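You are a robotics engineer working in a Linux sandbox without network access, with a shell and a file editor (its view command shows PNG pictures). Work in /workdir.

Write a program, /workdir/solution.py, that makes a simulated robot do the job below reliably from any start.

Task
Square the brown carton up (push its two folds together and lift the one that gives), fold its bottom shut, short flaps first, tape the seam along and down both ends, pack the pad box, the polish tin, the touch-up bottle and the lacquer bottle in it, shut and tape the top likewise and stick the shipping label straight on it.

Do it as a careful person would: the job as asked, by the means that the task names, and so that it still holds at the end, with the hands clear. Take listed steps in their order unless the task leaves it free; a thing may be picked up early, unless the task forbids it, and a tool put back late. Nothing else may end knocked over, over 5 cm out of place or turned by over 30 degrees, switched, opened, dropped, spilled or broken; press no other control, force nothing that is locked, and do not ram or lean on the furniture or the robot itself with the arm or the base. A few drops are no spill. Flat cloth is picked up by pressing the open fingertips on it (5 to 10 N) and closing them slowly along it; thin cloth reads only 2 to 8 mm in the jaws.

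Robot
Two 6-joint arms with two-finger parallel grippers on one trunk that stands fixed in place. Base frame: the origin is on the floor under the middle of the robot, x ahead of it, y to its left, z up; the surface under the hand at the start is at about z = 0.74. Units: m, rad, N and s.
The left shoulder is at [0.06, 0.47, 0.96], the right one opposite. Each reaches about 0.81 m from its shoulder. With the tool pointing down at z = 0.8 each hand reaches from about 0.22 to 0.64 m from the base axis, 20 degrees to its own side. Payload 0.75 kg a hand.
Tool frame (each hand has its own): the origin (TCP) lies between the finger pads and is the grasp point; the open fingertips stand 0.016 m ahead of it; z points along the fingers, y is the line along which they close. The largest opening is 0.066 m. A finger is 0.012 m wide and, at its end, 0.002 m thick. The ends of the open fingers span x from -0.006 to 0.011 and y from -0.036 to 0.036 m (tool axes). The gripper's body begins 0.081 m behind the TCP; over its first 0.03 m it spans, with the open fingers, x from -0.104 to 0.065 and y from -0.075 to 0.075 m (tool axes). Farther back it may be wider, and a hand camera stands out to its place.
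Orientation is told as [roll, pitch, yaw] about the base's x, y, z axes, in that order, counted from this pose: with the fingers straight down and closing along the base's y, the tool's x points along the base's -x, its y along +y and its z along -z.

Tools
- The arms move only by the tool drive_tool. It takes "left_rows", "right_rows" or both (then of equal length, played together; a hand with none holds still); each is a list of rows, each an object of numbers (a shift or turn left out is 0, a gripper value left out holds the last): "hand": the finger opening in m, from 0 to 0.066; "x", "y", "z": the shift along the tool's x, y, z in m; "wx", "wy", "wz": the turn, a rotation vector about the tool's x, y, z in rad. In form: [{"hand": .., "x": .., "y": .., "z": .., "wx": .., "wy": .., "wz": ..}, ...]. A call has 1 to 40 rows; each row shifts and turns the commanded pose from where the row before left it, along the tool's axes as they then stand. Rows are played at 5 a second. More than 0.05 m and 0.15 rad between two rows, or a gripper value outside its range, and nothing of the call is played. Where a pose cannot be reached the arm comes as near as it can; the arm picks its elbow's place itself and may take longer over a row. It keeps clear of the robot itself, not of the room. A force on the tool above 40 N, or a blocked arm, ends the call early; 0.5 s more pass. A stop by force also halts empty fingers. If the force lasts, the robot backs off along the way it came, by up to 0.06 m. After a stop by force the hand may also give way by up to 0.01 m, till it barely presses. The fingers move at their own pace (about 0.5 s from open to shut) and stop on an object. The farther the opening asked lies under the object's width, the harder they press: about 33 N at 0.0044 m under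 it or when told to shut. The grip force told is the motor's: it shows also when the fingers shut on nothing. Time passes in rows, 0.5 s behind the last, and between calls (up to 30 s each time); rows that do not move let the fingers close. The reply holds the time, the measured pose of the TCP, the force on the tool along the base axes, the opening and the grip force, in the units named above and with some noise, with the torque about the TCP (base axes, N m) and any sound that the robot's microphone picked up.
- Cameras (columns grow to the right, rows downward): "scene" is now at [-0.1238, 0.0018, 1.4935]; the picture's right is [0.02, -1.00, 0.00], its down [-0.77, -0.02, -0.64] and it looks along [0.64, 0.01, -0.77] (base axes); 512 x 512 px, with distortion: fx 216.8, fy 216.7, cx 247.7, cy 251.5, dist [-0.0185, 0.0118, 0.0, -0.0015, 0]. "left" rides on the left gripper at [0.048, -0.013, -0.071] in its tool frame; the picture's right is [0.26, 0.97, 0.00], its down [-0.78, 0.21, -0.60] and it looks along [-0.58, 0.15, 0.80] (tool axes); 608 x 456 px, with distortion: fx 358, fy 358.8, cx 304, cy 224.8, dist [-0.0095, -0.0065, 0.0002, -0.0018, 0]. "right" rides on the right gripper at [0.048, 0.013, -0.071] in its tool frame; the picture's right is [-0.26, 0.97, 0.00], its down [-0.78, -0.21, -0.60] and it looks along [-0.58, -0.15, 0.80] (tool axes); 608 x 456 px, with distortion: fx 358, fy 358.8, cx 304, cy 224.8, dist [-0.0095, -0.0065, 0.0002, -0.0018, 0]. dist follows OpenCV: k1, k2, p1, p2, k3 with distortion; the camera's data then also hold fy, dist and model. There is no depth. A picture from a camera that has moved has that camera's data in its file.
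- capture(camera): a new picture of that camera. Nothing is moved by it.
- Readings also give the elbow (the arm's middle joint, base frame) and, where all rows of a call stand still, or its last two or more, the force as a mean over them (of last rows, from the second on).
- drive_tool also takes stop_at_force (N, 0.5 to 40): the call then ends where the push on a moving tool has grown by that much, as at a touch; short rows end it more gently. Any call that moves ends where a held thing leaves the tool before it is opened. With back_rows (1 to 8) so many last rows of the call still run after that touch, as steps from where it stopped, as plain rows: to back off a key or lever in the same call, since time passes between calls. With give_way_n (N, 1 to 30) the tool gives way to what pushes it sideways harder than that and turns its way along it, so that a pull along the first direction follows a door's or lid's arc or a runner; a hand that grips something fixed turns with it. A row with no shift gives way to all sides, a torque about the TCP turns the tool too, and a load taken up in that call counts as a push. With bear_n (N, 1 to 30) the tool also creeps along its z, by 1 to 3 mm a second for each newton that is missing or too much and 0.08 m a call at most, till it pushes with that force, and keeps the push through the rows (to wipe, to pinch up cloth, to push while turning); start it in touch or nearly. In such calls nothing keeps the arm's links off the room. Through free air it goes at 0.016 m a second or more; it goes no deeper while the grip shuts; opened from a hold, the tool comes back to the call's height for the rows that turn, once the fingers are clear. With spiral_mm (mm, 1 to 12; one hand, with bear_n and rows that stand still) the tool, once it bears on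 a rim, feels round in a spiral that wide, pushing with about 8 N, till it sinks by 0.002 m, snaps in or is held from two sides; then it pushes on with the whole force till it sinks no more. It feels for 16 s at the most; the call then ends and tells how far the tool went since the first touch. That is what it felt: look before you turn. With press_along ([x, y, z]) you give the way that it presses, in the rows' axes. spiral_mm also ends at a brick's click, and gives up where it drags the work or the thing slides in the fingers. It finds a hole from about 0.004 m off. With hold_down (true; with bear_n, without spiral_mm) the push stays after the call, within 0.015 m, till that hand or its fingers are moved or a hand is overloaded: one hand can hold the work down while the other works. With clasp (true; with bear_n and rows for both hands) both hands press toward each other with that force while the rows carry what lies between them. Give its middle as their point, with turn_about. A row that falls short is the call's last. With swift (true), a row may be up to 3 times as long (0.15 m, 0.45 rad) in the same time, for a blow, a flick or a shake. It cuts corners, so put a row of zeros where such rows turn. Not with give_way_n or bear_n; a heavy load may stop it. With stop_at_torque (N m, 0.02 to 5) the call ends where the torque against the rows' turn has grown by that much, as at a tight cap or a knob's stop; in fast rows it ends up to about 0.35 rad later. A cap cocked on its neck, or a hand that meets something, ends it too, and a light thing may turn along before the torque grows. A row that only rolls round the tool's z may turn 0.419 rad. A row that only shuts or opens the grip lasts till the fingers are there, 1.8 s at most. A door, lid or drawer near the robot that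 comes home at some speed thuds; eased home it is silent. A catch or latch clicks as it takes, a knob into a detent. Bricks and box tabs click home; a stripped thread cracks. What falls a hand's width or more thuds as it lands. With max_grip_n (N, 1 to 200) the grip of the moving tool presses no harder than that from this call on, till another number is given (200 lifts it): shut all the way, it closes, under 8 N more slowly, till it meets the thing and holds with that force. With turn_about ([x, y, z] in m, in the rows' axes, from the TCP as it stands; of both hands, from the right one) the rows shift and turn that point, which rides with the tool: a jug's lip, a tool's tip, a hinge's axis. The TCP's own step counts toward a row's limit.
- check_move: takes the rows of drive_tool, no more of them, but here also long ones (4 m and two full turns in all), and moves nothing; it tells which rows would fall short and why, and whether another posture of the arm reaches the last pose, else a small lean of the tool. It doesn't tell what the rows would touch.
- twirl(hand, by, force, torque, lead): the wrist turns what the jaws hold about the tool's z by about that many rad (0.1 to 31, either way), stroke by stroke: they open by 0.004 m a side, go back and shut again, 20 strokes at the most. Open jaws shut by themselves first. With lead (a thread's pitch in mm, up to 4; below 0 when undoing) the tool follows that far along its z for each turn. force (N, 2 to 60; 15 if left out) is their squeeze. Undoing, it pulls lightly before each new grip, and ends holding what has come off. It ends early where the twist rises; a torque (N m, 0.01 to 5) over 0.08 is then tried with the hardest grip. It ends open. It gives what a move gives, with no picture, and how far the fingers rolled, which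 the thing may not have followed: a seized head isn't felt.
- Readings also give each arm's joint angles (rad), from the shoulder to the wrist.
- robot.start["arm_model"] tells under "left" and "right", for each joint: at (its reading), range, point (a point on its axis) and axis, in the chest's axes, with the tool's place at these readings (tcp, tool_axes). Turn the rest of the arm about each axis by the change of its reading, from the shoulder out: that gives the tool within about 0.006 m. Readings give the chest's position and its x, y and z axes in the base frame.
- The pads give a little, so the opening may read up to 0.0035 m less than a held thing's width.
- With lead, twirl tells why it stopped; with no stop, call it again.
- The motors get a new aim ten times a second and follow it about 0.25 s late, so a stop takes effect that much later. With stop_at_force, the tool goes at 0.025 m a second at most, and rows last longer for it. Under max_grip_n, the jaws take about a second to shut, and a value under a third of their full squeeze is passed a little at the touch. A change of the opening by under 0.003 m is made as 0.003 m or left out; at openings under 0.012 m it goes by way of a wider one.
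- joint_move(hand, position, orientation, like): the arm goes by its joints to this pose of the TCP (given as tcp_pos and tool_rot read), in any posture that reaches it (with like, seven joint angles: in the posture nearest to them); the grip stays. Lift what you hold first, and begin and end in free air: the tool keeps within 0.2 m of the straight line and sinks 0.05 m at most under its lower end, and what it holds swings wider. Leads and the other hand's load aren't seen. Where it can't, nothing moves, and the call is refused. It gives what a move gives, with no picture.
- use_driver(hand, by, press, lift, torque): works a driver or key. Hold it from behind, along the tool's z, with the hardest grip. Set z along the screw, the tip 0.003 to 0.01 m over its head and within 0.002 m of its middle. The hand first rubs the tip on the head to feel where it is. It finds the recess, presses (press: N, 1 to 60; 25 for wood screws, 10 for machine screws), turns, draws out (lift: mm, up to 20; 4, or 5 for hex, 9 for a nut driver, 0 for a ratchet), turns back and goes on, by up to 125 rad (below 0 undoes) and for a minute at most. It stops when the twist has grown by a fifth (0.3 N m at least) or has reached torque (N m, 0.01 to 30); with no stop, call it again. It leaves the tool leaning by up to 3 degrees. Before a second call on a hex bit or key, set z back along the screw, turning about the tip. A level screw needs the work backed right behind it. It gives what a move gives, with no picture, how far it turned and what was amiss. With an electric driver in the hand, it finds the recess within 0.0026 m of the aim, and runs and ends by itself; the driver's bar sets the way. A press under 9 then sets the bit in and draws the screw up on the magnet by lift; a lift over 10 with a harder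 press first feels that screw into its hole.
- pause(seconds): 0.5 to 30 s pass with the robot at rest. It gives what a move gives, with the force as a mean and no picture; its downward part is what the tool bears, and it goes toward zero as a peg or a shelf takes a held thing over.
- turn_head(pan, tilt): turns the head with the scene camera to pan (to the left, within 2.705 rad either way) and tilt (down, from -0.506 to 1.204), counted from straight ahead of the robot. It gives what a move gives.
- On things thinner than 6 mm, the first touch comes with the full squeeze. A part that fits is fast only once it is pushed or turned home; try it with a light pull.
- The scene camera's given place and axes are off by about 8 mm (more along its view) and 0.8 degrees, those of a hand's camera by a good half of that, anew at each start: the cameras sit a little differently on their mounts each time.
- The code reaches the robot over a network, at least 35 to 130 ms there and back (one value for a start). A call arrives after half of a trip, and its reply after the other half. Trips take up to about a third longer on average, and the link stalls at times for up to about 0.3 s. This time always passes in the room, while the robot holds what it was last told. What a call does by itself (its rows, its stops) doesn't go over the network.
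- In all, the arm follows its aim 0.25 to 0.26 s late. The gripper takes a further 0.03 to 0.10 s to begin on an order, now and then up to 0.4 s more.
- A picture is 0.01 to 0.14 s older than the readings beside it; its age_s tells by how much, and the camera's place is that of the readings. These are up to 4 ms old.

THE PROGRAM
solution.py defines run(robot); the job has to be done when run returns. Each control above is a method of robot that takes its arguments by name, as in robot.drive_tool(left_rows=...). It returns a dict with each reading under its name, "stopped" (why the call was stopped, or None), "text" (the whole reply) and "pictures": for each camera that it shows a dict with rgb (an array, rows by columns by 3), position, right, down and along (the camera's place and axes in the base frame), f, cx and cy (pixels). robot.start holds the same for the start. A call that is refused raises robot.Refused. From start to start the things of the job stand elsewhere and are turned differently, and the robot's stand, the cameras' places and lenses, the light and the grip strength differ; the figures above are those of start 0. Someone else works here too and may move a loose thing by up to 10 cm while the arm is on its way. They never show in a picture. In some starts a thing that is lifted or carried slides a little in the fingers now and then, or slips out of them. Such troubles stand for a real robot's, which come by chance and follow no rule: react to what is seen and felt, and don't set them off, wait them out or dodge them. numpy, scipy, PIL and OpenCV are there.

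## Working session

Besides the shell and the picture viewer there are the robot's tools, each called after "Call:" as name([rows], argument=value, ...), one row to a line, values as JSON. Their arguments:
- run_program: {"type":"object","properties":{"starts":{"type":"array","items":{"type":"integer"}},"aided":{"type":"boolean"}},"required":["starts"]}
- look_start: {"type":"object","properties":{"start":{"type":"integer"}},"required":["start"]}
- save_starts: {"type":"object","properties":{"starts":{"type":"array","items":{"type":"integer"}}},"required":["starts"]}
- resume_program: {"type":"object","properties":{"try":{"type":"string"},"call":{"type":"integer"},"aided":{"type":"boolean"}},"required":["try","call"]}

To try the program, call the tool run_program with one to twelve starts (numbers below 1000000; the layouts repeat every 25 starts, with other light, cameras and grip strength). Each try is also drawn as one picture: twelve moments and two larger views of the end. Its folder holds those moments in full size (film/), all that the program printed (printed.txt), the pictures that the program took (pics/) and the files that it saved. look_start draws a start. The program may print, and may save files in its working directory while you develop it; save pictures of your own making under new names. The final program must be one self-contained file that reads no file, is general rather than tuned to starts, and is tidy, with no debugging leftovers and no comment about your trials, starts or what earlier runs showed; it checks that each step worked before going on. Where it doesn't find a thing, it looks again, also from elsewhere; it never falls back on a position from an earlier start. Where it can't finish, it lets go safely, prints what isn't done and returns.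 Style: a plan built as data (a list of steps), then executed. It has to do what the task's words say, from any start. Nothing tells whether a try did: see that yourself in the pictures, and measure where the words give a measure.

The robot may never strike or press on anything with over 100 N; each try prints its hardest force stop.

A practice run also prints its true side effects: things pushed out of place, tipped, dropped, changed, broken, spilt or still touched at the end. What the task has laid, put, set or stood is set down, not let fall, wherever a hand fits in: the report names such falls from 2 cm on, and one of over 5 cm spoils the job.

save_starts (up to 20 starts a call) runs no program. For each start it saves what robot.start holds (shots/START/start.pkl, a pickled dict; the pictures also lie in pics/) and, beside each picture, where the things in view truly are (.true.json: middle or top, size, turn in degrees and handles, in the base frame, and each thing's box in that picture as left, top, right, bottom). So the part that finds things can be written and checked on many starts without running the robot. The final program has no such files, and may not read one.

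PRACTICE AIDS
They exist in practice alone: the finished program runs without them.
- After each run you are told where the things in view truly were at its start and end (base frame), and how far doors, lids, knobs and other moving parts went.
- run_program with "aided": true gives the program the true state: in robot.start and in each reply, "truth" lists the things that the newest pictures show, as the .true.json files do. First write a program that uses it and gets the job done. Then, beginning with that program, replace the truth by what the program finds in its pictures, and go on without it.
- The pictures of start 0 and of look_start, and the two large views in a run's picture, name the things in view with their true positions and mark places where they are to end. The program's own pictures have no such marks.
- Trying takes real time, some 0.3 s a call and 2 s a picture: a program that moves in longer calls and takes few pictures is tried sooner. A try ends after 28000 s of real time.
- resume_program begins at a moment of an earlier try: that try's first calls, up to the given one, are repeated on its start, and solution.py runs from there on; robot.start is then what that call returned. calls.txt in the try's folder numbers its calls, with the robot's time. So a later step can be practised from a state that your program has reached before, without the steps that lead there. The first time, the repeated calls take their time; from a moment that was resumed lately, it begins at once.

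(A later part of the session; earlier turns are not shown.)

```bash
cd /workdir && cat src/e_box.py src/f_tape.py
```

```text
# ---------------------------------------------------------------- the standing carton
# Its frame lies in the middle of its upper rim, with x along the seam.

BOTTOM_SITE = Site(level(0.345, 0.015, TABLE, 41), (0.15, 0, 0.12, 0.04), 0.015)     # to fold and tape its bottom
TURNING_SITE = Site(level(0.36, -0.04, TABLE, 90), (0.245, -0.05, 0.03, 0.06), 0.06)   # to turn it over
TOP_SITE = Site(level(0.35, 0.003, TABLE, 42), (0.16, 0, 0.075, 0.045), 0.04)         # to pack, fold and tape its top
LABEL_SITE = Site(level(0.37, -0.07, TABLE, 90), (0.14, -0.1, 0.075, 0.1), 0.08)      # to label it


def note_standing(job):
    flare = max(0, *(-FLAP * sin(angle) for angle in job.flaps[1::2]))
    job.body.things['carton'] = [block(job.carton, (-LENGTH / 2 - CARD, LENGTH / 2 + CARD),
                                       (-WIDTH / 2 - CARD - flare, WIDTH / 2 + CARD + flare),
                                       (TABLE - job.carton.p[2], max(CARD, *(FLAP * cos(angle) for angle in job.flaps))))]


def look_at_standing(job):
    def shape_for(opened, *flaps):
        return carton_shape(opened, flaps, job.lower)

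    short = job.flaps[0]
    guesses = [(job.opened, *job.flaps)] + [(90, short, long, short, long) for long in (-45, 0, 45, 90)]
    job.opened, *flaps = look_at_carton(job, shape_for, guesses, (6, 15, 20, 15, 20))
    job.flaps = vec(*flaps)
    note_standing(job)


def cage_way(side, x, y, z, yaw, lift, gap):
    """The open fingers either side of one of two opposite corners."""
    box, sign, play = level(x, y, z, yaw), -INWARD[side], 0.0025
    on_end = box.at(sign * (LENGTH / 2 + CARD + play), sign * (WIDTH / 2 + CARD - 0.028), lift - 0.0185)
    on_side = box.at(sign * (LENGTH / 2 + CARD - 0.046), sign * (WIDTH / 2 + CARD + play), lift - 0.0185)
    inward = np.cross(UP, unit(on_side - on_end))
    return fingertips_at((on_end + on_side) / 2 - inward * gap, leaning(inward, 35), TIP_BACK, norm(on_side - on_end))


def slide_box(job, site, distance=0.008, angle=3.5):
    """Slides and turns the standing carton to a place, caged between the hands by two corners."""
    goal = place_at(job, site)
    look_at_standing(job)
    for _ in range(3):
        start = job.carton
        if is_near(start, goal, distance, angle):
            return
        here, beyond = (*start.p, start.yaw), np.clip(goal.yaw - start.yaw, -4, 3.5)        # it lags in the cage
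        there = (*goal.p[:2], start.p[2], goal.yaw + beyond)
        after = (*there[:3], goal.yaw)
        keys = [(*here, 0.03, 0.05), (*here, 0, 0.02), (*here, 0, 0), (*there, 0, 0),
                (*after, 0, 0), (*after, 0, 0.02), (*after, 0.03, 0.05)]
        approach_carton(job, cage_way, keys)
        job.body.sweep(SIDES, cage_way, keys, step=0.009)
        job.carton = level(*after)
        note_standing(job)
        look_at_standing(job)
    require(is_near(job.carton, goal, 2 * distance, 2 * angle), 'the carton does not come along')


def clasp_way(side, x, y, z, yaw, roll, gap, force):
    """The open fingertips flat on one end wall; at roll 0 the hand's bulky side is up."""
    axis = heading(yaw)
    inward, across = INWARD[side] * axis, turn_about(axis, roll) @ -UP
    tilt = np.interp(roll, (0, 180), (8, -8))
    R = axes_from(inward * cos(tilt) + across * sin(tilt), across)
    point = vec(x, y, z) - inward * (LENGTH / 2 + CARD + gap + 0.006 * abs(sin(tilt)))
    return fingertips_at(point, R, opening=WIDE, force=inward * force)


def roll_box(job, start, end, height):
    """Clasps the carton by its end walls, lifts it, rolls it and sets it down.

    `start` and `end` are the point between the hands, its yaw and the hands' roll.
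    """
    body, force = job.body, 5
    high_start, high_end = ((*key[:2], height, *key[3:]) for key in (start, end))
    near_start, near_end = ((*key[:2], key[2] + 0.03, *key[3:]) for key in (start, end))
    lift = [(*near_start, 0.035, 0), (*start, 0.012, 0), (*start, 0.004, 0), (*start, 0, 0),
            (*start, 0, force / 2), (*start, 0, force), (*high_start, 0, force)]
    roll = [lift[-1], (*high_end, 0, force)]
    lower = [roll[-1], (*end, 0, force), (*end, 0, 0), (*end, 0.015, 0), (*near_end, 0.035, 0)]
    approach_carton(job, clasp_way, lift, roll, lower)
    body.sweep(SIDES, clasp_way, lift)
    body.sweep(SIDES, clasp_way, roll, step=0.011)
    body.sweep(SIDES, clasp_way, lower, step=0.007)


def turn_box_over(job):
    """Rolls the carton from its top flaps onto its taped bottom."""
    slide_box(job, TURNING_SITE, 0.015, 6)
    x, y, _ = place_at(job, TURNING_SITE).p
    roll_box(job, (*job.carton.p[:2], 0.843, job.carton.yaw, 180), (x, y, 0.8115, 90, 0), 0.882)
    job.carton = level(x, y, TABLE + HEIGHT + 0.0015, 90)
    job.opened, job.flaps, job.lower = 180 - job.opened, vec(0, 0, 0, 0), 90
    note_standing(job)
    look_at_standing(job)


def flap_way(hinge, out, R, opening, angle, radius, gap, push, face=1):
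    """The fingertips on a flap that is folded in by `angle`: on its outer face (1) or its inner (-1)."""
    along = UP * cos(angle) - out * sin(angle)
    normal = face * (out * cos(angle) + UP * sin(angle))
    point = hinge + along * radius + normal * (CARD * (face > 0) + gap + 0.006 * abs(normal @ R[:, 0]))
    return fingertips_at(point, R, opening=opening, force=-normal * push)


def short_flap_pose(box):
    def pose(side, angle, radius, gap, push):
        out = -INWARD[side] * box.R[:, 0]
        R = leaning(out, -np.interp(angle, (45, 110), (20, 12)))
        return flap_way(box.p + out * LENGTH / 2 - UP * CARD, out, R, 0.0, angle, radius, gap, push)
    return pose


def long_flap_pose(box, face=1):
    def pose(side, angle, radius, gap, push):
        out = -INWARD[side] * box.R[:, 1]
        R = leaning(-out, np.interp(angle, (-50, 0, 25), (8, 20, 45)) if face > 0 else np.interp(angle, (-75, 0), (25, 38)))
        return flap_way(box.p + out * WIDTH / 2, out, R, WIDE, angle, radius, gap, push, face)
    return pose


def bend_flaps(job, pose, near, bend, seconds, away):
    """Both hands come near a pair of flaps, bend them, hold them so and leave them; returns how far short they stayed."""
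    body = job.body
    bend, away = near[-1:] + bend, bend[-1:] + away
    approach_carton(job, pose, near, bend, away)
    body.sweep(SIDES, pose, near)
    body.settle(*SIDES)
    body.sweep(SIDES, pose, bend, step=0.004)
    body.wait(seconds)
    short = max(body.miss(side) @ -unit(body.arms[side].force) for side in SIDES)
    body.sweep(SIDES, pose, away, step=0.006)
    return short


def flare_long_flaps(job, site):
    """Bends both long flaps outward, so that a hand fits between them."""
    slide_box(job, site)
    start = max(job.flaps[1::2].max(), 0)
    bend_flaps(job, long_flap_pose(job.carton, face=-1), near=[(start, 0.1, 0.02, 0), (start, 0.055, 0.02, 0)],
               bend=[(start, 0.055, 0.008, 0), (-25, 0.052, 0.003, 4), (-50, 0.046, 0, 5.5), (-75, 0.041, 0, 6)], seconds=3,
               away=[(-45, 0.047, 0, 0), (-30, 0.055, 0.015, 0), (-30, 0.085, 0.04, 0)])
    job.flaps[1::2] = -45
    note_standing(job)
    look_at_standing(job)
    require(job.flaps[1::2].max() < -25, 'the long flaps do not stay out of the way')


def fold_short_flaps(job):
    """Folds both short flaps far in and holds them, so that they spring back to about level."""
    look_at_standing(job)
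    short = bend_flaps(job, short_flap_pose(job.carton), near=[(0, 0.07, 0.025, 0), (0, 0.06, 0.008, 0)],
                       bend=[(5, 0.06, 0, 0), (45, 0.057, 0, 2), (90, 0.05, 0, 3), (149, 0.047, 0, 6)], seconds=30,
                       away=[(120, 0.047, 0.002, 1), (80, 0.047, 0.004, 0), (60, 0.047, 0.02, 0), (0, 0.07, 0.03, 0)])
    job.flaps[::2] = 90
    look_at_standing(job)
    require(short < 0.012 and job.flaps[::2].min() > 60, 'the short flaps do not stay down')


def fold_long_flaps(job):
    """Folds both long flaps down; they spring back half way.

    While they lean outward, upright fingers push their edges: a push on their faces would lift the carton.
    """
    look_at_standing(job)
    start = job.flaps[1::2].min()
    near = ([(start, 0.095, 0.02, 0), (start - 15, 0.075, 0.01, 0), (start + 10, 0.045, 0, 2)] if start < 0
            else [(start, 0.06, 0.04, 0), (start, 0.045, 0.012, 0), (start, 0.045, 0, 0)])
    bend = [key for key in ((-35, 0.045, 0, 2), (0, 0.043, 0, 5), (30, 0.045, 0, 7), (90, 0.045, 0, 7)) if key[0] > near[2][0]]
    short = bend_flaps(job, long_flap_pose(job.carton), near[:2], near[2:] + bend, seconds=8,
                       away=[(45, 0.045, 0, 0), (30, 0.045, 0, 0), (30, 0.06, 0.03, 0)])
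    job.flaps[1::2] = 50
    look_at_standing(job)
    require(short < 0.012 and job.flaps[1::2].min() > 35, 'the long flaps do not go down')


# ---------------------------------------------------------------- taping

def gun_grasp(x, y, z, pitch):
    return Frame(vec(x, y, z), rot_y(-math.radians(pitch)) @ HAND_DOWN @ yawed(180))


GUN_GRASP = gun_grasp(-0.187, 0.0316, -0.003, 10)       # the tool as it takes the lying gun
GUN_HANGING = gun_grasp(-0.193, 0.033, -0.007, 52)      # and once the gun has swung down to its stop
GUN_BALLS = np.array([(x, y, z, 0.018) for x, y in ((0, 0), (-0.012, 0.018), (-0.035, 0.03)) for z in (-0.014, 0.014)]
                     + [(-0.105 + 0.027 * cos(a), 0.06 + 0.027 * sin(a), 0, 0.034) for a in range(0, 360, 60)]
                     + [(x, 0.0316, 0, 0.02) for x in np.linspace(-0.17, -0.283, 5)])


def gun_load(grasp):
    balls = np.c_[grasp.local(GUN_BALLS[:, :3]), GUN_BALLS[:, 3]]
    return Load(balls, 0.35, grasp.local((-0.11, 0.04, 0)), grasp.local(ZERO))


def gun_pose(box, grasp):
    """The roller at `along` and `height` from the middle of the lid, the handle raised by `pitch`."""
    def pose(_, along, height, pitch, push_along, push_up):
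        seam = box.R[:, 0]
        x, y = -seam * cos(pitch) - UP * sin(pitch), -seam * sin(pitch) + UP * cos(pitch)
        gun = Frame(box.at(along, 0, CARD + height), np.c_[x, y, np.cross(x, y)])
        return Way(*(gun * grasp), force=seam * push_along + UP * push_up)
    return pose


def hold_pose(box):
    """The right hand's open fingertips on the lid, one on each long flap."""
    def pose(_, along, across, height, push):
        R = leaning(heading(box.yaw + np.interp(height, (0, 0.045), (52, 40))), 40)
        return fingertips_at(box.at(along, across, CARD + height), R, TIP_FRONT, WIDE, -UP * push)
    return pose


TAIL = 0.043
GUN_NEAR = [(-0.142, -0.01, 92, 0, 0), (-0.13, -TAIL, 92, 0, 0)]
GUN_UP_WALL = [(-0.118, -TAIL, 92, 0, 0), (-0.115, -TAIL, 92, 5.5, 0), (-0.115, -0.012, 92, 5.5, 1)]
GUN_OVER_EDGE = [GUN_UP_WALL[-1], (-0.115, -0.004, 92, 0, 1), (-0.117, 0.017, 92, 0, 1), (-0.097, 0.017, 92, 1, 0)]
GUN_ONTO_LID = [GUN_OVER_EDGE[-1], (-0.097, 0.012, 92, 0, -14), (-0.075, 0.012, 90, 0, -14)]
GUN_ALONG = [(along, 0.012, np.interp(along, (-0.075, 0, 0.085), (90, 64, 39)), 0, np.interp(along, (-0.04, 0.085), (-14, -9)))
             for along in np.linspace(-0.075, 0.085, 8)]
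GUN_OFF_LID = [GUN_ALONG[-1], (0.1, 0.012, 35, 1, -6), (0.112, 0.01, 35, 2, 0), (0.121, 0.005, 35, 1, 0), (0.121, -0.011, 35, 0, -1)]
GUN_DOWN_WALL = [GUN_OFF_LID[-1], (0.115, -0.011, 35, -6.5, -1), (0.115, -TAIL + 0.003, 35, -6.5, -1)]
GUN_CUT = [GUN_DOWN_WALL[-1], (0.115, -TAIL, 58, -5, 0), (0.115, -TAIL, 58, 0, 0), (0.135, -TAIL, 58, 0, 0), (0.135, 0.03, 58, 0, 0)]
HOLD_FAR = [(0.065, 0, 0.07, 0), (0.065, 0, 0.04, 0), (0.065, 0, 0, 20)]
HOLD_ASIDE = [HOLD_FAR[-1], (0.065, 0, 0, 0), (0.065, -0.01, 0.02, 0), (-0.03, -0.16, 0.05, 0)]
HOLD_NEAR = [HOLD_ASIDE[-1], (-0.05, 0, 0.04, 0), (-0.05, 0, 0.005, 0), (-0.05, 0, 0, 0), (-0.05, 0, 0, 15)]
HOLD_AWAY = [HOLD_NEAR[-1], (-0.05, 0, 0, 0), (-0.05, 0, 0.03, 0), HOLD_ASIDE[-1]]
GUN_KEYS = GUN_NEAR + GUN_OVER_EDGE + GUN_ALONG + GUN_OFF_LID + GUN_CUT
HOLD_KEYS = HOLD_FAR + HOLD_ASIDE + HOLD_NEAR + HOLD_AWAY


def measure_grasp(job):
    """Sees how the gun sits in the left hand."""
    body, (_, grasp) = job.body, job.held['left']
    views, tool = [job.eyes.snap(camera) for camera in ('left', 'scene')], body.tool('left')
    result = fit(views, lambda change: (placed(tool * nudged(grasp, change).inverse, GUN.shape), [view.frame for view in views]),
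                 np.zeros(6), (0.02, 0.1, 0.02, 0.006, 0.0015, 0.006), (0.02, 0.012, 0.006, 0.003, 0.002))
    require(result.support > 0.4, 'the tape gun does not sit in the hand as it should')
    grasp = nudged(grasp, result.values)
    job.held['left'], body.arms['left'].load = (GUN, grasp), gun_load(grasp)
    return grasp


def take_gun(job):
    """Takes the gun by its handle, gently at first so that it swings down to its stop as it is lifted."""
    body = job.body
    way = Way(*(find(job, GUN) * GUN_GRASP), 0.05)
    body.travel({'left': [raised(way, 0.08), way, raised(way, 0.26)]})
    confirm(job, GUN, 'left')
    body.glide({'left': raised(way, 0.03)})
    body.settle('left')
    body.glide({'left': way}, step=0.008)
    body.grip('left', 0.0, max_grip_n=12)
    body.wait(1)
    require(0.012 < body.opening('left') < 0.03, 'the fingers missed the tape gun')
    del body.things[GUN.name]
    job.held['left'] = GUN, GUN_HANGING
    body.shift('left', UP * 0.16, step=0.008)
    body.wait(1)
    body.grip('left', 0.0, max_grip_n=200)
    body.arms['left'].load, body.arms['left'].opening = gun_load(GUN_HANGING), 0.02
    body.shift('left', UP * 0.08)
    measure_grasp(job)


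def put_gun_back(job):
    """Lowers the gun onto its place, where it swings back to level between the loosened fingers."""
    body, place = job.body, job.places[GUN.name]
    way = Way(*(place * GUN_GRASP))
    body.travel({'left': [raised(way, 0.22), way]}, step=0.025)
    body.glide({'left': raised(way, 0.145)}, step=0.015)
    body.arms['left'].load = EMPTY
    body.grip('left', 0.0, max_grip_n=12)
    body.glide({'left': raised(way, 0.002)}, step=0.008)
    body.grip('left', 0.05, max_grip_n=200)
    del job.held['left']
    body.shift('left', UP * 0.08, step=0.015)
    job.note(GUN, place)


def press_tape(body, gun, keys):
    """Rolls the gun from key to key. Where no tape is heard to come off, it goes over that stretch again, pressing harder.

    Returns how many stretches stayed silent.
    """
    silent = 0
    for first, last in itertools.pairwise(vec(*key) for key in keys):
        body.sounds.clear()
        body.sweep(['left'], gun, [first, last], step=0.005)
        for gain in (1.2, 1.45):
            if 'rip' not in body.sounds:
                harder = (1, 1, 1, gain, gain)
                body.sweep(['left'], gun, [last, first * harder, last * harder], step=0.005)
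        silent += 'rip' not in body.sounds
    return silent


def lay_tape(job):
    """One strip: up the near end wall, along the seam and down the far one, while the right hand holds the lid."""
    body, hold = job.body, hold_pose(job.carton)
    approach_carton(job, gun_pose(job.carton, job.held['left'][1]), GUN_KEYS, sides=['left'])
    gun = gun_pose(job.carton, measure_grasp(job))
    body.sweep(['left'], gun, GUN_NEAR)
    body.settle('left')
    body.approach(['right'], hold, HOLD_KEYS)
    body.sweep(['right'], hold, HOLD_FAR, step=0.005)
    body.sweep(['left'], gun, [GUN_NEAR[-1], GUN_UP_WALL[0]], step=0.005)
    require(press_tape(body, gun, GUN_UP_WALL) == 0, 'the tape does not take on the near end')
    body.sweep(['left'], gun, GUN_OVER_EDGE, step=0.005)
    require(press_tape(body, gun, GUN_ONTO_LID) < 2, 'the tape does not take on the lid')
    body.sweep(['right'], hold, HOLD_ASIDE, step=0.015)
    require(press_tape(body, gun, GUN_ALONG) < 2, 'the tape does not run along the seam')
    body.sweep(['right'], hold, HOLD_NEAR, step=0.012)
    body.sweep(['left'], gun, GUN_OFF_LID, step=0.005)
    require(press_tape(body, gun, GUN_DOWN_WALL) == 0, 'the tape does not take on the far end')
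    body.sweep(['left'], gun, GUN_CUT, step=0.006)
    require('snap' in body.sounds, 'the tape is not cut')
    body.sweep(['right'], hold, HOLD_AWAY, step=0.015)


def tape_seam(job, site):
    slide_box(job, site, 0.012, 5)
    job.body.rest('right')
    take_gun(job)
    lay_tape(job)
    job.flaps[1::2] = 90
    note_standing(job)
    put_gun_back(job)
    look_at_standing(job)
    require(job.flaps[1::2].min() > 70, 'the tape does not hold the flaps down')
```

```bash
cd /workdir && cat src/g_goods.py src/h_label.py src/i_plan.py
```

```text
# ---------------------------------------------------------------- the goods

SQUEEZE = 12
PARKING = [(0.5, -0.49), (0.41, -0.55), (0.5, -0.61), (0.41, -0.67), (0.59, -0.55), (0.5, -0.72)]

# A good's place in the carton: along and across the seam, the floor's height there, and how the hand holds it.
Berth = namedtuple('Berth', 'along across floor facing style')


def hold_on(good, facing, lean, offset=0.0, roll=0, skew=0):
    """The tool in a good's frame: its bulky side toward `facing`, its pads `offset` along from the middle."""
    R = yawed(facing + skew) @ turn_about((1, 0, 0), roll) @ leaning(vec(1, 0, 0), lean)
    height = min(good.spans[0][2][1] - 0.009, 0.054)
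    return Frame(heading(facing) * offset + UP * height - R @ vec(TIP_MIDDLE, 0, TIP - 0.007), R)


def hold_styles(good):
    """The leans and slants that a good may be taken with, the plainest first."""
    leans = range(10, 61, 10)
    if is_round(good):
        styles = itertools.product(leans, (0,), (0, -8, 8), (0,))
    else:
        styles = itertools.product((0, *leans), (0, -0.015, -0.025), (0, -8, 8, -16, 16), (0, -10, 10, -20, 20))
    return sorted(styles, key=lambda style: np.abs(style) @ (0.5, 800, 2.5, 2))


def descent(side, way, height, slant=0.0):
    """Ways that come down to this one, leaning away from the shoulder where the reach needs it.

    With a slant they come from behind the fingers, so that the hand's camera has the goal in view.
    """
    def most_leeway(tool):
        return max(map(leeway, joint_choices(side, tool)), default=-1)

    wanted, sideways = min(0.2, most_leeway(way) - 0.005), np.cross(way.p - SHOULDER[side], UP)
    ways, lean, back = [way], 0, UP - slant * way.R[:, 2] * (1, 1, 0)
    for rise in height * np.linspace(0, 1, 6 + int(height / 0.015))[1:] ** 1.3:
        while most_leeway(high := Way(way.p + back * rise, turn_about(sideways, lean) @ way.R)) < wanted and lean < 40:
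            lean += 2
        ways.insert(0, high)
    return ways


def opening_for(good):
    return min(WIDE, np.ptp(good.spans[0][1]) + 0.026)


def ease_of(job, side, good, tool):
    """How well an arm can come down to a tool pose, by its leeway and its gap to other things; or None."""
    if max(map(leeway, joint_choices(side, tool)), default=-1) < 0.035:
        return None
    ways = descent(side, Way(*tool), 0.06, 1)
    start, least = best_start(side, ways)
    if least < 0.03:
        return None
    track = trace(side, ways, start)
    gap = min(job.body.room(side, q, opening_for(good), [good.name])[1:-1].min() for q in track[::-4])
    q = track[-1]
    hand = job.body.arms[side].balls(q)[8:]
    if gap < 0.002 or abs(q[4]) < 0.15 or (hand[:, 2] - hand[:, 3]).min() < TABLE + 0.005:
        return None
    return 3 * min(least, 0.2) + 15 * min(gap, 0.03) - 0.08 * abs(q[5]) - 0.05 * abs(q[3])


def easiest(job, side, good, options):
    """Of these frames and holds for a good, the pair that an arm manages best; or None."""
    rated = [(ease, option) for option in options if (ease := ease_of(job, side, good, option[0] * option[1]))]
    return max(rated, key=lambda pair: pair[0])[1] if rated else None


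def hold_for(job, side, good, frame, style):
    option = easiest(job, side, good, [(frame, hold_on(good, facing, *style))
                                       for facing in range(0, 360, 5 if is_round(good) else 180)])
    return option and option[1]


def plan_carry(job, side, good, goals):
    """A hold that an arm can take a good with, and the first of the lists of goals that it can then set it on; or None."""
    for style in hold_styles(good):
        hold = hold_for(job, side, good, job.places[good.name], style)
        for frames in goals if hold else ():
            option = easiest(job, side, good, [(frame, hold) for frame in frames])
            if option:
                return good, side, hold, option[0]
    return None


def parking_goals(job, good):
    """The free places beside the right arm; the pad box is to point to the shoulder, so that it is easily taken again."""
    goals = []
    for x, y in PARKING:
        if all(norm(job.places[other.name].p[:2] - (x, y)) > 0.09 for other in GOODS if other is not good):
            outward = azimuth_of(vec(x, y, 0) - SHOULDER['right'])
            turns = range(0, 360, 15) if is_round(good) else (0, -20, 20, 180, 160, 200)
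            goals.append([level(x, y, TABLE, outward + angle) for angle in turns])
    return goals


def relay_goals(job, good):
    """Places on the flat carton from where the right arm can take a good on."""
    spots = [job.carton * level(x, y, 4 * CARD + 0.0005, 0) for x, y in ((0.02, -0.12), (0.07, -0.15), (-0.03, -0.1))]
    goals = [[spot * level(0, 0, 0, angle) for angle in range(0, 360, 15)] for spot in spots]
    return [[frame for frame in frames if is_round(good) or hold_for(job, 'right', good, frame, (30,))] for frames in goals]


def pick_good(job, good, side, hold):
    body, (length, width, height) = job.body, np.ptp(good.spans[0], axis=1)
    ways = descent(side, Way(*(job.places[good.name] * hold)), 0.06, 1)
    body.travel({side: [ways[0]._replace(opening=WIDE)] + ways[1:]})
    ways = descent(side, Way(*(confirm(job, good, side) * hold)), 0.06, 1)
    body.follow({side: [way._replace(opening=opening_for(good)) for way in ways[:4]]})
    body.settle(side)
    body.follow({side: ways[4:]})
    body.grip(side, 0.0, max_grip_n=SQUEEZE)
    body.wait(0.5)
    require(-0.007 < body.opening(side) - width < 0.012, f'the fingers missed the {good.name}')
    del body.things[good.name]
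    job.held[side] = good, hold
    body.arms[side].load = Load(np.array([[*hold.local(UP * height / 2), norm((length, height)) / 2]]))
    body.arms[side].opening = width
    body.follow({side: descent(side, ways[-1], 0.05)[-2::-1]})


def set_good(job, side, frame, height, slant=1):
    """Sets down what a hand holds, from that height, and goes back up."""
    body, (good, hold) = job.body, job.held[side]
    ways = descent(side, raised(Way(*(frame * hold)), 0.002), height)
    body.travel({side: ways}, step=0.025)
    middle = len(ways) // 3
    body.follow({side: ways[1:middle]})
    body.settle(side)
    require(body.opening(side) > 0.012, f'the {good.name} has slipped out')
    body.follow({side: ways[middle:]})
    body.arms[side].load = EMPTY
    body.grip(side, min(WIDE, body.opening(side) + 0.014), max_grip_n=200)
    del job.held[side]
    job.note(good, frame)
    body.follow({side: descent(side, ways[-1], height, slant)[-2::-1]})


def carry(job, good, side, hold, goal):
    if abs(job.body.arms[OTHER[side]].way.p[1]) < 0.35:
        job.body.rest(OTHER[side])
    pick_good(job, good, side, hold)
    set_good(job, side, goal, 0.06)
    job.body.grip(side, WIDE)
    confirm(job, good, side)


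def is_parked(job, good):
    return job.places[good.name].p[1] < PARKING[0][1] + 0.03


def set_goods_aside(job, goods=GOODS):
    """Clears the middle of the table. What the right arm cannot reach, the left one hands on by way of the flat carton."""
    for good in goods:
        if good.name not in job.places:
            find(job, good)
    while waiting := [good for good in goods if not is_parked(job, good)]:
        waiting.sort(key=lambda good: norm(job.places[good.name].p - SHOULDER['right']))
        plans = itertools.chain((plan_carry(job, 'right', good, parking_goals(job, good)) for good in waiting),
                                (plan_carry(job, 'left', good, relay_goals(job, good)) for good in waiting
                                 if job.opened == 2 and job.places[good.name].p[2] == TABLE))
        plan = next(filter(None, plans), None)
        require(plan, f'the {waiting[0].name} is out of reach')
        carry(job, *plan)


def pack(job, good, berth):
    """Stands a good on the carton's floor, clear of where the flaps will swing."""
    find(job, good)
    if not hold_for(job, 'right', good, job.places[good.name], berth.style):
        set_goods_aside(job, [good])
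    hold = hold_for(job, 'right', good, job.places[good.name], berth.style)
    require(hold, f'the {good.name} is out of reach')
    look_at_standing(job)
    job.body.rest('left')
    box = job.carton
    goal = box * level(berth.along, berth.across, TABLE + berth.floor - box.p[2], berth.facing - azimuth_of(-hold.R[:, 0]))
    pick_good(job, good, 'right', hold)
    set_good(job, 'right', goal, 0.195, slant=0)
    del job.body.things[good.name]
    if not measure(good, [job.eyes.peer('right', goal.at(*good.spot), -UP, 0.3)], goal, 0.02):
        strays = hunt(job, good, next(overviews(job)))
        require(not any(inspect(job, good, stray) for stray in strays[:2]), f'the {good.name} has fallen beside the carton')


# ---------------------------------------------------------------- the label

PINCH = 0.017 - LABEL_LENGTH / 2        # where along the label the fingertips hold it
LABEL_SPOT = level(0, -0.02, CARD, 180)  # its place on the lid: along the seam, and over the tape's edge


def pinch_pose(label, skew):
    """The left fingers over and under the label's near end, pitched down."""
    def pose(_, ahead, height, pitch, opening):
        axes = label.R @ yawed(skew)
        R = axes_from(axes[:, 0] * cos(pitch) - UP * sin(pitch), -axes[:, 1])
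        return fingertips_at(label.at(PINCH + ahead, 0, height), R, opening=opening)
    return pose


def peeling_keys(pitch):
    return ([(-0.05, 0.03, pitch, 0.03), (-0.03, 0, pitch, 0.03)], [(-0.03, 0, pitch, 0.03), (0, 0, pitch, 0.03)],
            [(0, 0, pitch, 0), (-0.002, 0.02, pitch, 0), (0.01, 0.06, pitch, 0), (0, 0.13, pitch, 0)])


def plan_pinch(job, label):
    """The flattest pitch and the least skew with which the left hand gets at the label."""
    for pitch, skew in sorted(itertools.product((25, 32, 39, 46), (0, -12, 12, -24, 24)), key=lambda o: o[0] + abs(o[1])):
        ways = ways_through('left', pinch_pose(label, skew), sum(peeling_keys(pitch), []))
        start, least = best_start('left', ways)
        if least > 0.08 and all(job.body.room('left', q, 0.03, [LABEL.name]).min() > 0.008
                                for q in trace('left', ways, start)[::6]):
            return pitch, skew
    raise Failure('the label is out of reach')


def peel_label(job):
    """Takes the label off its feeder; returns the pitch and skew of the pinch."""
    body, label = job.body, find(job, LABEL)
    pitch, skew = plan_pinch(job, label)
    pose, (near, pinch, peel) = pinch_pose(label, skew), peeling_keys(pitch)
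    body.approach(['left'], pose, near, pinch, peel)
    body.sweep(['left'], pose, near)
    body.settle('left')
    body.sweep(['left'], pose, pinch, step=0.005)
    body.grip('left', 0.0)
    body.wait(0.5)
    hold = label.inverse * body.tool('left')
    job.held['left'] = LABEL, hold
    body.arms['left'].load = Load(np.array([[*hold.local(ZERO), 0.055]]))
    body.sweep(['left'], pose, peel, step=0.004)
    return pitch, skew


def measure_label(job):
    """How the label in the left hand is shifted and turned from where it was meant to be."""
    meant, pinch = job.body.tool('left') * job.held['left'][1].inverse, Frame(vec(PINCH, 0, 0), np.eye(3))
    views = [job.eyes.peer('right', meant.p, vec(0.3, 0.6, -1), 0.27), job.eyes.snap('scene')]

    def model(values):
        drooping = pinch * Frame(ZERO, turn_about((0, 1, 0), values[3])) * pinch.inverse
        return placed(meant * drooping * level(*values[:2], 0, values[2]), label_shape()), [view.frame for view in views]

    result = fit(views, model, (0, 0, 0, 7), (0.004, 0.004, 8, 8), (0.012, 0.006, 0.003, 0.002))
    require(result.support > 0.35, 'the label has not come along')
    return level(*result.values[:2], 0, result.values[2])


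def smoothing_pose(spot):
    """The right hand's fingertips on the label where it lies."""
    def pose(_, along, height, push):
        return fingertips_at(spot.at(along, 0, height), leaning(-spot.R[:, 0], 30), TIP_FRONT, 0.04, -UP * push)
    return pose


def lay_label(job, pitch, skew):
    """Lays the label on the lid, far end first; the right hand holds that down while the left lets go, then smooths it."""
    body, spot, pitch = job.body, job.carton * LABEL_SPOT, pitch + 10
    near = [(0.018, 0.1, pitch, 0), (0.018, 0.06, pitch, 0)]
    lay = [near[-1], (0.018, 0.048, pitch, 0), (0.009, 0.035, pitch, 0), (0.004, 0.02, pitch, 0), (0.001, 0.008, pitch, 0)]
    leave = [(0.001, 0.008, pitch, 0.008), (-0.03, 0.012, pitch, 0.008), (-0.06, 0.05, pitch, 0.008)]
    hold = [(0.035, 0.05, 0), (0.035, 0.012, 0), (0.035, 0, 0), (0.035, 0, 8)]
    approach_carton(job, pinch_pose(spot, skew), near, lay, leave, sides=['left'])
    pinch, smooth = pinch_pose(spot * measure_label(job).inverse, skew), smoothing_pose(spot)
    body.sweep(['left'], pinch, near)
    body.settle('left')
    body.sweep(['left'], pinch, lay, step=0.004)
    body.arms['left'].load = EMPTY
    body.approach(['right'], smooth, hold)
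    body.sweep(['right'], smooth, hold, step=0.005)
    body.grip('left', 0.008)
    del job.held['left']
    body.sweep(['left'], pinch, leave, step=0.004)
    body.rest('left')
    presses = hold[-1:]
    for before, along in itertools.pairwise(np.linspace(0.035, -0.04, 6)):
        presses += [(before, 0, 0), (before, 0.012, 0), (along, 0.012, 0), (along, 0, 0), (along, 0, 10), (along, 0, 10)]
    body.sweep(['right'], smooth, presses + [(-0.04, 0, 0), (-0.04, 0.05, 0)])


def stick_label(job):
    slide_box(job, LABEL_SITE, 0.015, 8)
    job.body.rest('right')
    lay_label(job, *peel_label(job))
    look_at_standing(job)
    spot = job.carton * LABEL_SPOT
    found = measure(LABEL._replace(shape=label_shape()), watch(job, spot.p), spot, 0.03, range(-30, 31, 5))
    require(found and abs(wrap(found.yaw - spot.yaw)) < 8, 'the label does not lie straight on the lid')


# ---------------------------------------------------------------- the plan

Step = namedtuple('Step', 'text action arguments tries', defaults=((), 3))


def clear_hands(job):
    job.body.rest(*SIDES)


def shutting(end, site):
    return [Step(f"fold the {end}'s short flaps", fold_short_flaps),
            Step(f"fold the {end}'s long flaps", fold_long_flaps),
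            Step(f'tape the {end}', tape_seam, (site,))]


PLAN = [
    Step('find the carton and calibrate on it', calibrate),
    Step('find the other things', survey),
    Step('set the goods aside', set_goods_aside, tries=6),
    Step('draw the carton to the middle', drag_carton),
    Step('square the carton up', square_carton, tries=4),
    Step('stand it up', stand_carton_up),
    Step("spread the bottom's long flaps", flare_long_flaps, (BOTTOM_SITE,)),
    *shutting('bottom', BOTTOM_SITE),
    Step('turn it over', turn_box_over),
    Step("spread the top's long flaps", flare_long_flaps, (TOP_SITE,)),
    Step('pack the pad box', pack, (PAD_BOX, Berth(0.038, 0, 0.0075, 0, (15, -0.02)))),
    Step('pack the polish tin', pack, (TIN, Berth(-0.036, 0, 0.0075, 0, (-5,)))),
    Step('pack the touch-up bottle', pack, (TOUCH_UP, Berth(-0.004, 0.043, 0.005, 90, (15,)))),
    Step('pack the lacquer bottle', pack, (LACQUER, Berth(-0.004, -0.043, 0.005, -90, (5,)))),
    *shutting('top', TOP_SITE),
    Step('stick the label on', stick_label),
    Step('take the hands away', clear_hands),
]


def let_go(job):
    """Takes both hands off whatever they touch, and puts down what they hold."""
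    body = job.body
    for side, (thing, _) in list(job.held.items()):
        if body.opening(side) < 0.008:
            del job.held[side]
            job.places.pop(thing.name, None)
            body.arms[side].load = EMPTY
    for side, arm in body.arms.items():
        if not arm.aim_known:
            body.anchor(side)
        if side not in job.held and body.opening(side) > 0.008:
            body.grip(side, min(WIDE, body.opening(side) + 0.012), max_grip_n=200)
    ways = {side: arm.way for side, arm in body.arms.items() if body.room(side, arm.q)[:-1].min() < 0.02}
    if ways:
        body.glide(ways)
        body.glide({side: way._replace(p=way.p + UP * 0.02 - way.R[:, 2] * 0.03) for side, way in ways.items()}, step=0.008)
    for side, (thing, _) in list(job.held.items()):
        if thing is GUN:
            body.rest('right')
            put_gun_back(job)
        else:
            set_good(job, side, job.places[thing.name], 0.06)


def carry_out(job, step):
    """Tries a step till it works; tells whether it did."""
    for _ in range(step.tries):
        try:
            step.action(job, *step.arguments)
            return True
        except (Failure, job.body.robot.Refused) as trouble:
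            print(f'Trying to {step.text}: {trouble}.')
        try:
            let_go(job)
        except (Failure, job.body.robot.Refused) as trouble:
            print(f'Letting go: {trouble}.')
    return False


def run(robot):
    job = Job(robot)
    for number, step in enumerate(PLAN):
        if not carry_out(job, step):
            print('Not done:', '; '.join(later.text for later in PLAN[number:]))
            return
    print('The carton is packed, taped and labelled.')
```

```bash
cd /workdir && cat dev/hook.py; cat dev/exp.py; cat mk.sh; cat dev/sim.py
```

```text
# ======== dev only
import pickle, glob, time, traceback, sys, io
np.set_printoptions(suppress=True, linewidth=200, precision=3)
LOGF = [None]; JOB = [None]; LASTFIT = [None]; WATCH = []
def log(*a):
    if LOGF[0] is None: LOGF[0] = open('log.txt', 'w')
    print(*a, file=LOGF[0], flush=True)
def short(n): return n.replace('brown carton', 'c').replace(' ', '_')
def caller(k=2, n=2):
    f, o = sys._getframe(k), []
    while f and len(o) < n:
        if f.f_code.co_name not in ('g', 'call', 'play', 'follow', 'take', 'snap', '<listcomp>', '<genexpr>'): o.append(f.f_code.co_name)
        f = f.f_back
    return '<'.join(o)
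class Proxy:
    def __init__(s, robot, n=0):
        s._r = robot; s.start = robot.start; s.Refused = robot.Refused; s.n = n; s.T = {}; s.ncap = 0; s.last = robot.start; s.seen = {}; s.note(robot.start, '')
    def note(s, r, name):
        if not r.get('truth'): return
        s.T = {short(x['name']): x for x in r['truth']}
        for k, x in s.T.items():
            if 'centre' in x and 'yaw' in x:
                o = s.seen.get(k); held = JOB[0] and any(short(t.name) in k for t, _ in JOB[0].held.values())
                if o and not held and not o[2] and (norm(vec(*o[0]['centre']) - x['centre']) > .004 or abs(o[0].get('tilt', 0) - x.get('tilt', 0)) > 8) and (k != 'c' or 'sweep' not in caller(3, 1)):
                    log('   MOVED #%d-%d' % (o[1], s.n), k, o[0]['centre'], o[0]['yaw'], '->', x['centre'], x['yaw'], 'tilt', x.get('tilt'), caller(3, 3))
                s.seen[k] = x, s.n, held
    def __getattr__(s, name):
        if name.startswith('_'): raise AttributeError(name)
        f = getattr(s._r, name)
        def call(**k):
            r = f(**k); s.n += 1; s.note(r, name)
            if name == 'capture':
                c = k['camera']; pickle.dump(dict(cam=c, tag=caller(2, 2), n=s.n, pic=r['pictures'][c], rep={a: v for a, v in s.last.items() if a not in ('pictures', 'text', 'truth')}, truth=r.get('truth')), open('cap%03d.pkl' % s.ncap, 'wb')); s.ncap += 1
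            else:
                s.last = r
                for l in r['text'].split('\n'):
                    if l and not l.startswith(('left_', 'right_', 'time:', 'chest ', 'head pan', 'left joints allow', 'right joints allow', 'stops so far', 'truth')): log('   > #%d' % s.n, l[:200], '|', caller(2, 2))
            return r
        return call
def mm(v): return '(%s)' % ' '.join('%d' % round(x * 1000) for x in v)
def carton_truth():
    t = JOB[0].body.robot.T; o = sorted('%s=%d' % (''.join(w[0] for w in n.replace('back', 'k').split('_')[1:3]), x['now']) for n, x in t.items() if 'now' in x and (abs(x['now']) > 1.5 or 'wall' in n) and 'back_wall' not in n and 'right_wall' not in n)
    if 'c_left_wall' in t and 'c_right_wall' in t and t['c_left_wall']['now'] > 45: o.append('mid' + mm((vec(*t['c_left_wall']['centre']) + t['c_right_wall']['centre']) / 2))
    if 'c' in t: o.append('c%s y%d t%d' % (mm(t['c']['centre']), t['c']['yaw'], t['c']['tilt']))
    return ' '.join(o)
def thing_truth(name):
    x = next((x for k, x in JOB[0].body.robot.T.items() if k.endswith(short(name))), None)
    if not x: return None
    if 'gun' in name: return level(*x['centre'], x['yaw']) * level(.1415, -.0505, 0, 0), x['tilt']
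    return level(*x['centre'][:2], x['foot_top_z'][0], x['yaw'] + 90 * ('label' in name)), x['tilt']
def stamp(): r = JOB[0].body.robot; return '#%d c%d' % (r.n, r.ncap)
def _wrap(name):
    f = getattr(Body, name)
    def g(self, *a, **k):
        try: return f(self, *a, **k)
        finally:
            if JOB[0] is not None:
                for c in WATCH: self.robot.capture(camera=c)
                log('  ', stamp(), caller(2, 1), ','.join('%.3g' % v for v in a[2][-1]) if name == 'sweep' else 'wait', carton_truth(), '| miss', *[mm(self.miss(s)) for s in SIDES], 'op', mm([self.opening(s) for s in SIDES]), roller_truth())
    setattr(Body, name, g)
_wrap('sweep'); _wrap('wait')
_fit = fit
def fit(views, model, guess, *a, **k):
    r = _fit(views, model, guess, *a, **k); who = caller(2, 1)
    LASTFIT[0] = r
    if who != 'measure' and JOB[0]: log('   fit', stamp(), who, 'sup %.2f seen %d' % (r.support, r.seen), r.values[:9])
    return r
_measure = measure
def measure(thing, views, guess, *a, **k):
    r = _measure(thing, views, guess, *a, **k); t = thing_truth(thing.name); f = LASTFIT[0]
    log('   meas', stamp(), caller(2, 2), thing.name, 'sup %.2f seen %d' % (f.support, f.seen), r and '%s y%d' % (mm(r.p), r.yaw), t and ('err %s y%.1f' % (mm(r.p - t[0].p), 0 if is_round(thing) else wrap(r.yaw - t[0].yaw, 180)) if r else 'guess off %s' % mm(guess.p - t[0].p)), t and 'tilt %d' % t[1])
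    return r
_hunt = hunt
def hunt(job, thing, views):
    r = _hunt(job, thing, views); t = thing_truth(thing.name)
    log('   hunt', stamp(), thing.name, *['%s y%d' % (mm(f.p[:2]), f.yaw) for f in r[:3]], '| true', t and '%s y%d' % (mm(t[0].p), t[0].yaw)); return r
_look = look_at_carton
def look_at_carton(job, *a):
    r = None
    try: r = _look(job, *a); return r
    finally: log('   LOOK', stamp(), mm(job.carton.p), 'y%.1f' % job.carton.yaw, None if r is None else np.round(r).astype(int), '| true', carton_truth())
_carry = carry
def carry(job, good, side, hold, goal):
    log('   carry', good.name, side, 'lean %d' % np.degrees(np.arccos(-hold.R[2, 2])), mm(job.places[good.name].p), '->', mm(goal.p)); _carry(job, good, side, hold, goal)
_let_go = let_go
def let_go(job):
    log('   LET GO', stamp(), 't=%d' % job.body.reply['time']); _let_go(job)
_print = print
class P_(pickle.Pickler):
    def persistent_id(s, o):
        if isinstance(o, Thing): return next(k for k, v in globals().items() if v is o)
        if (isinstance(o, type) or callable(o)) and getattr(o, '__name__', None) in globals() and globals()[o.__name__] is o: return o.__name__
class U_(pickle.Unpickler):
    def persistent_load(s, n): return globals()[n]
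def save(job, text):
    r = job.body.robot; job.body.robot = None; rep = job.body.reply; job.body.reply = {k: v for k, v in rep.items() if k != 'pictures'}
    with open('state_%04d_%d.pkl' % (r.n, round(rep['left_tcp_pos'][0] * 1e4) * 100000 + round(abs(rep['right_tcp_pos'][1]) * 1e4)), 'wb') as f: P_(f).dump((job, text))
    job.body.robot = r; job.body.reply = rep
def load(robot, path):
    job, text = U_(open(path, 'rb')).load(); job.body.robot = Proxy(robot, int(path.split('state_')[1][:4])); return job, text
def carry_on(job, steps):
    for step in steps:
        save(job, step.text); log('##', step.text, stamp(), 't=%d' % job.body.reply['time'])
        def action(job, *a):
            try: step.action(job, *a)
            except (Failure, job.body.robot.Refused) as f:
                log('   FAIL', stamp(), f, '@', '>'.join(x.name for x in traceback.extract_tb(sys.exc_info()[2])[1:] if x.name not in ('g', 'require', 'call'))); raise
        if not carry_out(job, step._replace(action=action, tries=min(step.tries, TRIES))):
            print('Not done:', step.text); return False
        if step.text == UNTIL: break
    save(job, 'end'); log('## end', stamp(), 't=%d' % job.body.reply['time']); return True
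def begin(robot):
    if RESUME is None: job, text = Job(Proxy(robot)), PLAN[0].text
    else: job, text = load(robot, glob.glob('/workdir/runs/%03d_start*/state_%04d_*.pkl' % RESUME if len(RESUME) == 2 else '/workdir/runs/%03d_start%d/state_%04d_*.pkl' % RESUME)[0])
    JOB[0] = job; return job, text
def run(robot):
    job, text = begin(robot); texts = [s.text for s in PLAN]
    if carry_on(job, PLAN[texts.index(FROM or text):]): print('done')
RESUME = None; FROM = None; UNTIL = None; TRIES = 9
def stepwise(n_rows, cams=()):
    """split sweeps of the named callers into short pieces, with logs"""
    play = Body.play
    def g(self, tracks, **k):
        L = max(map(len, tracks.values()))
        if not any(w in caller(2, 3) for w in SPLIT): return play(self, tracks, **k)
        for i in range(0, L, n_rows):
            play(self, {s: t[i:i + n_rows] for s, t in tracks.items()}, **k)
            for c in cams: self.robot.capture(camera=c)
            log('     .', stamp(), i, EXTRA[0]())
    Body.play = g
SPLIT = []; EXTRA = [lambda: carton_truth() + ' | ' + ' '.join(mm(JOB[0].body.miss(s)) for s in SIDES)]
def true_box():
    t = JOB[0].body.robot.seen; T = JOB[0].body.robot.T; job = JOB[0]
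    if job.carton and 'c_left_wall' in T and 'c_right_wall' in T:
        a, b = vec(*T['c_left_wall']['centre']), vec(*T['c_right_wall']['centre']); yaw = job.carton.yaw + wrap(azimuth_of(a - b) - job.carton.yaw, 180)
        job.true_box = level(*((a + b) / 2)[:2], job.carton.p[2], yaw)
    return getattr(job, 'true_box', None)
def roller_truth():
    job = JOB[0]; t = job.body.robot.T.get('red_tape_gun'); box = true_box()
    if not t or not box or 'left' not in job.held or job.held['left'][0] is not GUN or 'handles' not in t: return ''
    mine = job.body.tool('left') * job.held['left'][1].inverse
    def res(v):
        g = nudged(mine, v); return np.r_[(g.at(-.1415, .0505, 0) - t['centre']) / .0005, (g.at(-.2345, .0335, 0) - t['handles'][0]) / .0005, (np.degrees(np.arccos(g.R[2, 2])) - t['tilt']) / .5, v[:3] / .05]
    g = nudged(mine, least_squares(res, np.zeros(6)).x); L = box.inverse * g
    return 'ROLLER %s pitch %d roll %d yaw %d | mine %s' % (mm(L.p - UP * CARD), np.degrees(np.arctan2(-L.R[2, 0], -L.R[0, 0])), np.degrees(np.arcsin(L.R[2, 2])), np.degrees(np.arcsin(L.R[0, 2])), mm(job.carton.local(mine.p) - UP * CARD))
LAGS = []
_take = Body.take
def take(self, reply):
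    _take(self, reply)
    for s, a in self.arms.items():
        if a.aim_known:
            aim = joints_near(s, a.aim, a.q - a.offset)
            if aim is not None: LAGS.append(dict(n=self.robot.n, side=s, who=caller(2, 2), aim=aim, read=a.read_joints(reply), q=a.q - a.offset, slack=a.slack.copy(), trim=a.trim.copy(), force=a.force, mass=a.load.mass, w=weight_torques(posture(s, a.q))))
Body.take = take
_save = save
def save(job, text): _save(job, text); pickle.dump(LAGS, open('lags.pkl', 'wb'))
def run(robot):
    job, _ = begin(robot); body, eyes = job.body, job.eyes
    body.things['unknown'] = [block(BASE, (0.1, 1), (-1, 1), (TABLE, TABLE + 0.08))]
    body.rest(*SIDES)
    view, guess = find_flat(job)
    job.note_backdrop(guess.p[0] + 0.34)
    snap = eyes.snap
    def circle(c):
        body.wait(1.5); return snap(c)
    eyes.snap = circle
    for side in SIDES:
        eyes.circle(side, guess.at(*FLAT.spot), 30)
        body.rest(side)
    save(job, 'end')
#!/bin/sh
cd /workdir
if [ "$1" = final ]; then cat src/*.py > solution.py; else cat src/*.py dev/hook.py dev/exp.py > solution.py; fi
python -m py_compile solution.py && echo built
# offline logic test: fake kinematic robot, vision replaced by the truth; reports failures and least gaps per step
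import glob,sys,pickle,time,traceback
for f in sorted(glob.glob('/workdir/src/*.py')): exec(compile(open(f).read(),f,'exec'))
exec(open('/workdir/dev/lay.py').read().split("if __name__")[0])
s_=open('/workdir/dev/off.py').read(); exec(s_[s_.index('class Fake'):])
np.set_printoptions(suppress=True,linewidth=200,precision=3)
LEAF=pickle.load(open('/workdir/dev/leaf.pkl','rb'))
def simulate(n):
    o=lay(n); F=Fake(startof(n)); job=Job(F); b=job.body; out=[]
    T={g.name:level(*o[g.name]['centre'][:2],TABLE,o[g.name]['yaw']) for g in GOODS}
    x=o.get('red tape gun',dict(centre=[.474,.363,.769],yaw=9)); T[GUN.name]=level(*x['centre'],x['yaw'])*level(.1415,-.0505,0,0)
    x=o['shipping label']; T['label']=level(*x['centre'],x['yaw']+90)
    yaw=o['brown carton inside']['yaw']+90; p=vec(*o['brown carton back wall']['centre'])+heading(yaw+90)*.14; T['carton']=level(p[0],p[1],TABLE,yaw)
    G=globals(); G.update(ORIG)
    class V: frame=None
    Eyes.snap=lambda s,c:V(); Eyes.calibrate=lambda s,v,sh,f:(f,.9)
    G['hunt']=lambda job,th,v:[T[th.name]]
    G['measure']=lambda th,v,g,*a:T[th.name] if norm(T[th.name].p-g.p)<.03 else g
    def lac(job,shape_for,gs,sp): watch(job,job.carton.place(corners_of(shape_for(*gs[0])).mean(0))); return vec(*gs[0])
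    G['look_at_carton']=lac
    G['fit']=lambda v,m,g,*a:Fit(vec(*g),.9,100,0)
    def sg(job,side,frame,h,**k): T[job.held[side][0].name]=frame; ORIG['set_good'](job,side,frame,h,**k); F.held[side]=0
    G['set_good']=sg
    def pg(job,good,side,hold): F.held[side]=good.spans[0][1][1]*2; ORIG['pick_good'](job,good,side,hold)
    G['pick_good']=pg
    def ca(job,good,side,hold,goal): info.append('%s:%s%d'%(good.name[:3],side[0],np.degrees(np.arccos(-hold.R[2,2])))); ORIG['carry'](job,good,side,hold,goal)
    G['carry']=ca
    def tg(job): F.held['left']=.02; ORIG['take_gun'](job); F.held['left']=0
    G['take_gun']=tg
    def pp(job,l): r=ORIG['plan_pinch'](job,l); info.append('pinch%d/%d'%r); return r
    G['plan_pinch']=pp
    class S(list):
        def __contains__(s,x): return True
    b.sounds=S(); worst={}; info=[]
    leaf=block(level(*LEAF[n][0],LEAF[n][1])*Frame(ZERO,turn_about((0,1,0),27)),(0,.01),(-.21,.21),(0,.297)) if n not in (5,6,13) else block(Frame(vec(.7,0,.74),turn_about((0,1,0),27)),(0,.01),(-.3,.3),(0,.297))
    play=Body.play
    def spy(tracks,**k):
        L=max(map(len,tracks.values())); fn=sys._getframe(2).f_code.co_name
        for i in range(0,L,2):
            balls={s:b.arms[s].balls(*((tracks[s][min(i,len(tracks[s])-1)][:2]) if s in tracks else ())) for s in SIDES}
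            names=['deck','foot','foot','post','leaf']+[k for k,bs in b.things.items() if k not in('carton','backdrop','unknown') for _ in bs]; blocks=FIXTURES[1:]+[leaf]+[x for k,bs in b.things.items() if k not in('carton','backdrop','unknown') for x in bs]
            for s in tracks:
                for nm,g in list(zip(names,gaps_to_blocks(balls[s],blocks)))+[('arm',gap_between(*balls.values()))]:
                    if nm=='foot' or (nm=='label' and b.arms[s].load.balls.size==4) or (nm in (x.name for x in GOODS) and fn in('pick_good','set_good','carry')) or (nm==GUN.name and fn in('take_gun','put_gun_back','glide')) or (nm=='label' and fn=='peel_label'): continue
                    key=(cur[0],s[0],nm[:6])
                    if g<worst.get(key,LIM): worst[key]=g
        play(b,tracks,**k)
    b.play=spy; cur=['']; t0=time.time()
    for i,st in enumerate(PLAN):
        cur[0]='%d%s'%(i,st.action.__name__[:10])
        try: st.action(job,*st.arguments)
        except Failure as f:
            out.append('FAIL %s: %s @%s'%(cur[0],f,'>'.join('%s:%d'%(x.name,x.lineno) for x in traceback.extract_tb(sys.exc_info()[2])[1:-1]))); break
    return '%2d t=%d cpu=%d %s %s | %s'%(n,F.t,time.time()-t0,' '.join(info),' '.join(out),' '.join('%s/%s/%s=%d'%(*k,v*1e3) for k,v in worst.items()))
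LIM=.004
ORIG={k:globals()[k] for k in('set_good','pick_good','carry','take_gun','plan_pinch')}
if __name__=='__main__':
    from multiprocessing import Pool
    with Pool(2,maxtasksperchild=1) as p:
        for r in p.imap(simulate,[int(a) for a in sys.argv[1:]] or range(25)): print(r,flush=True)
```

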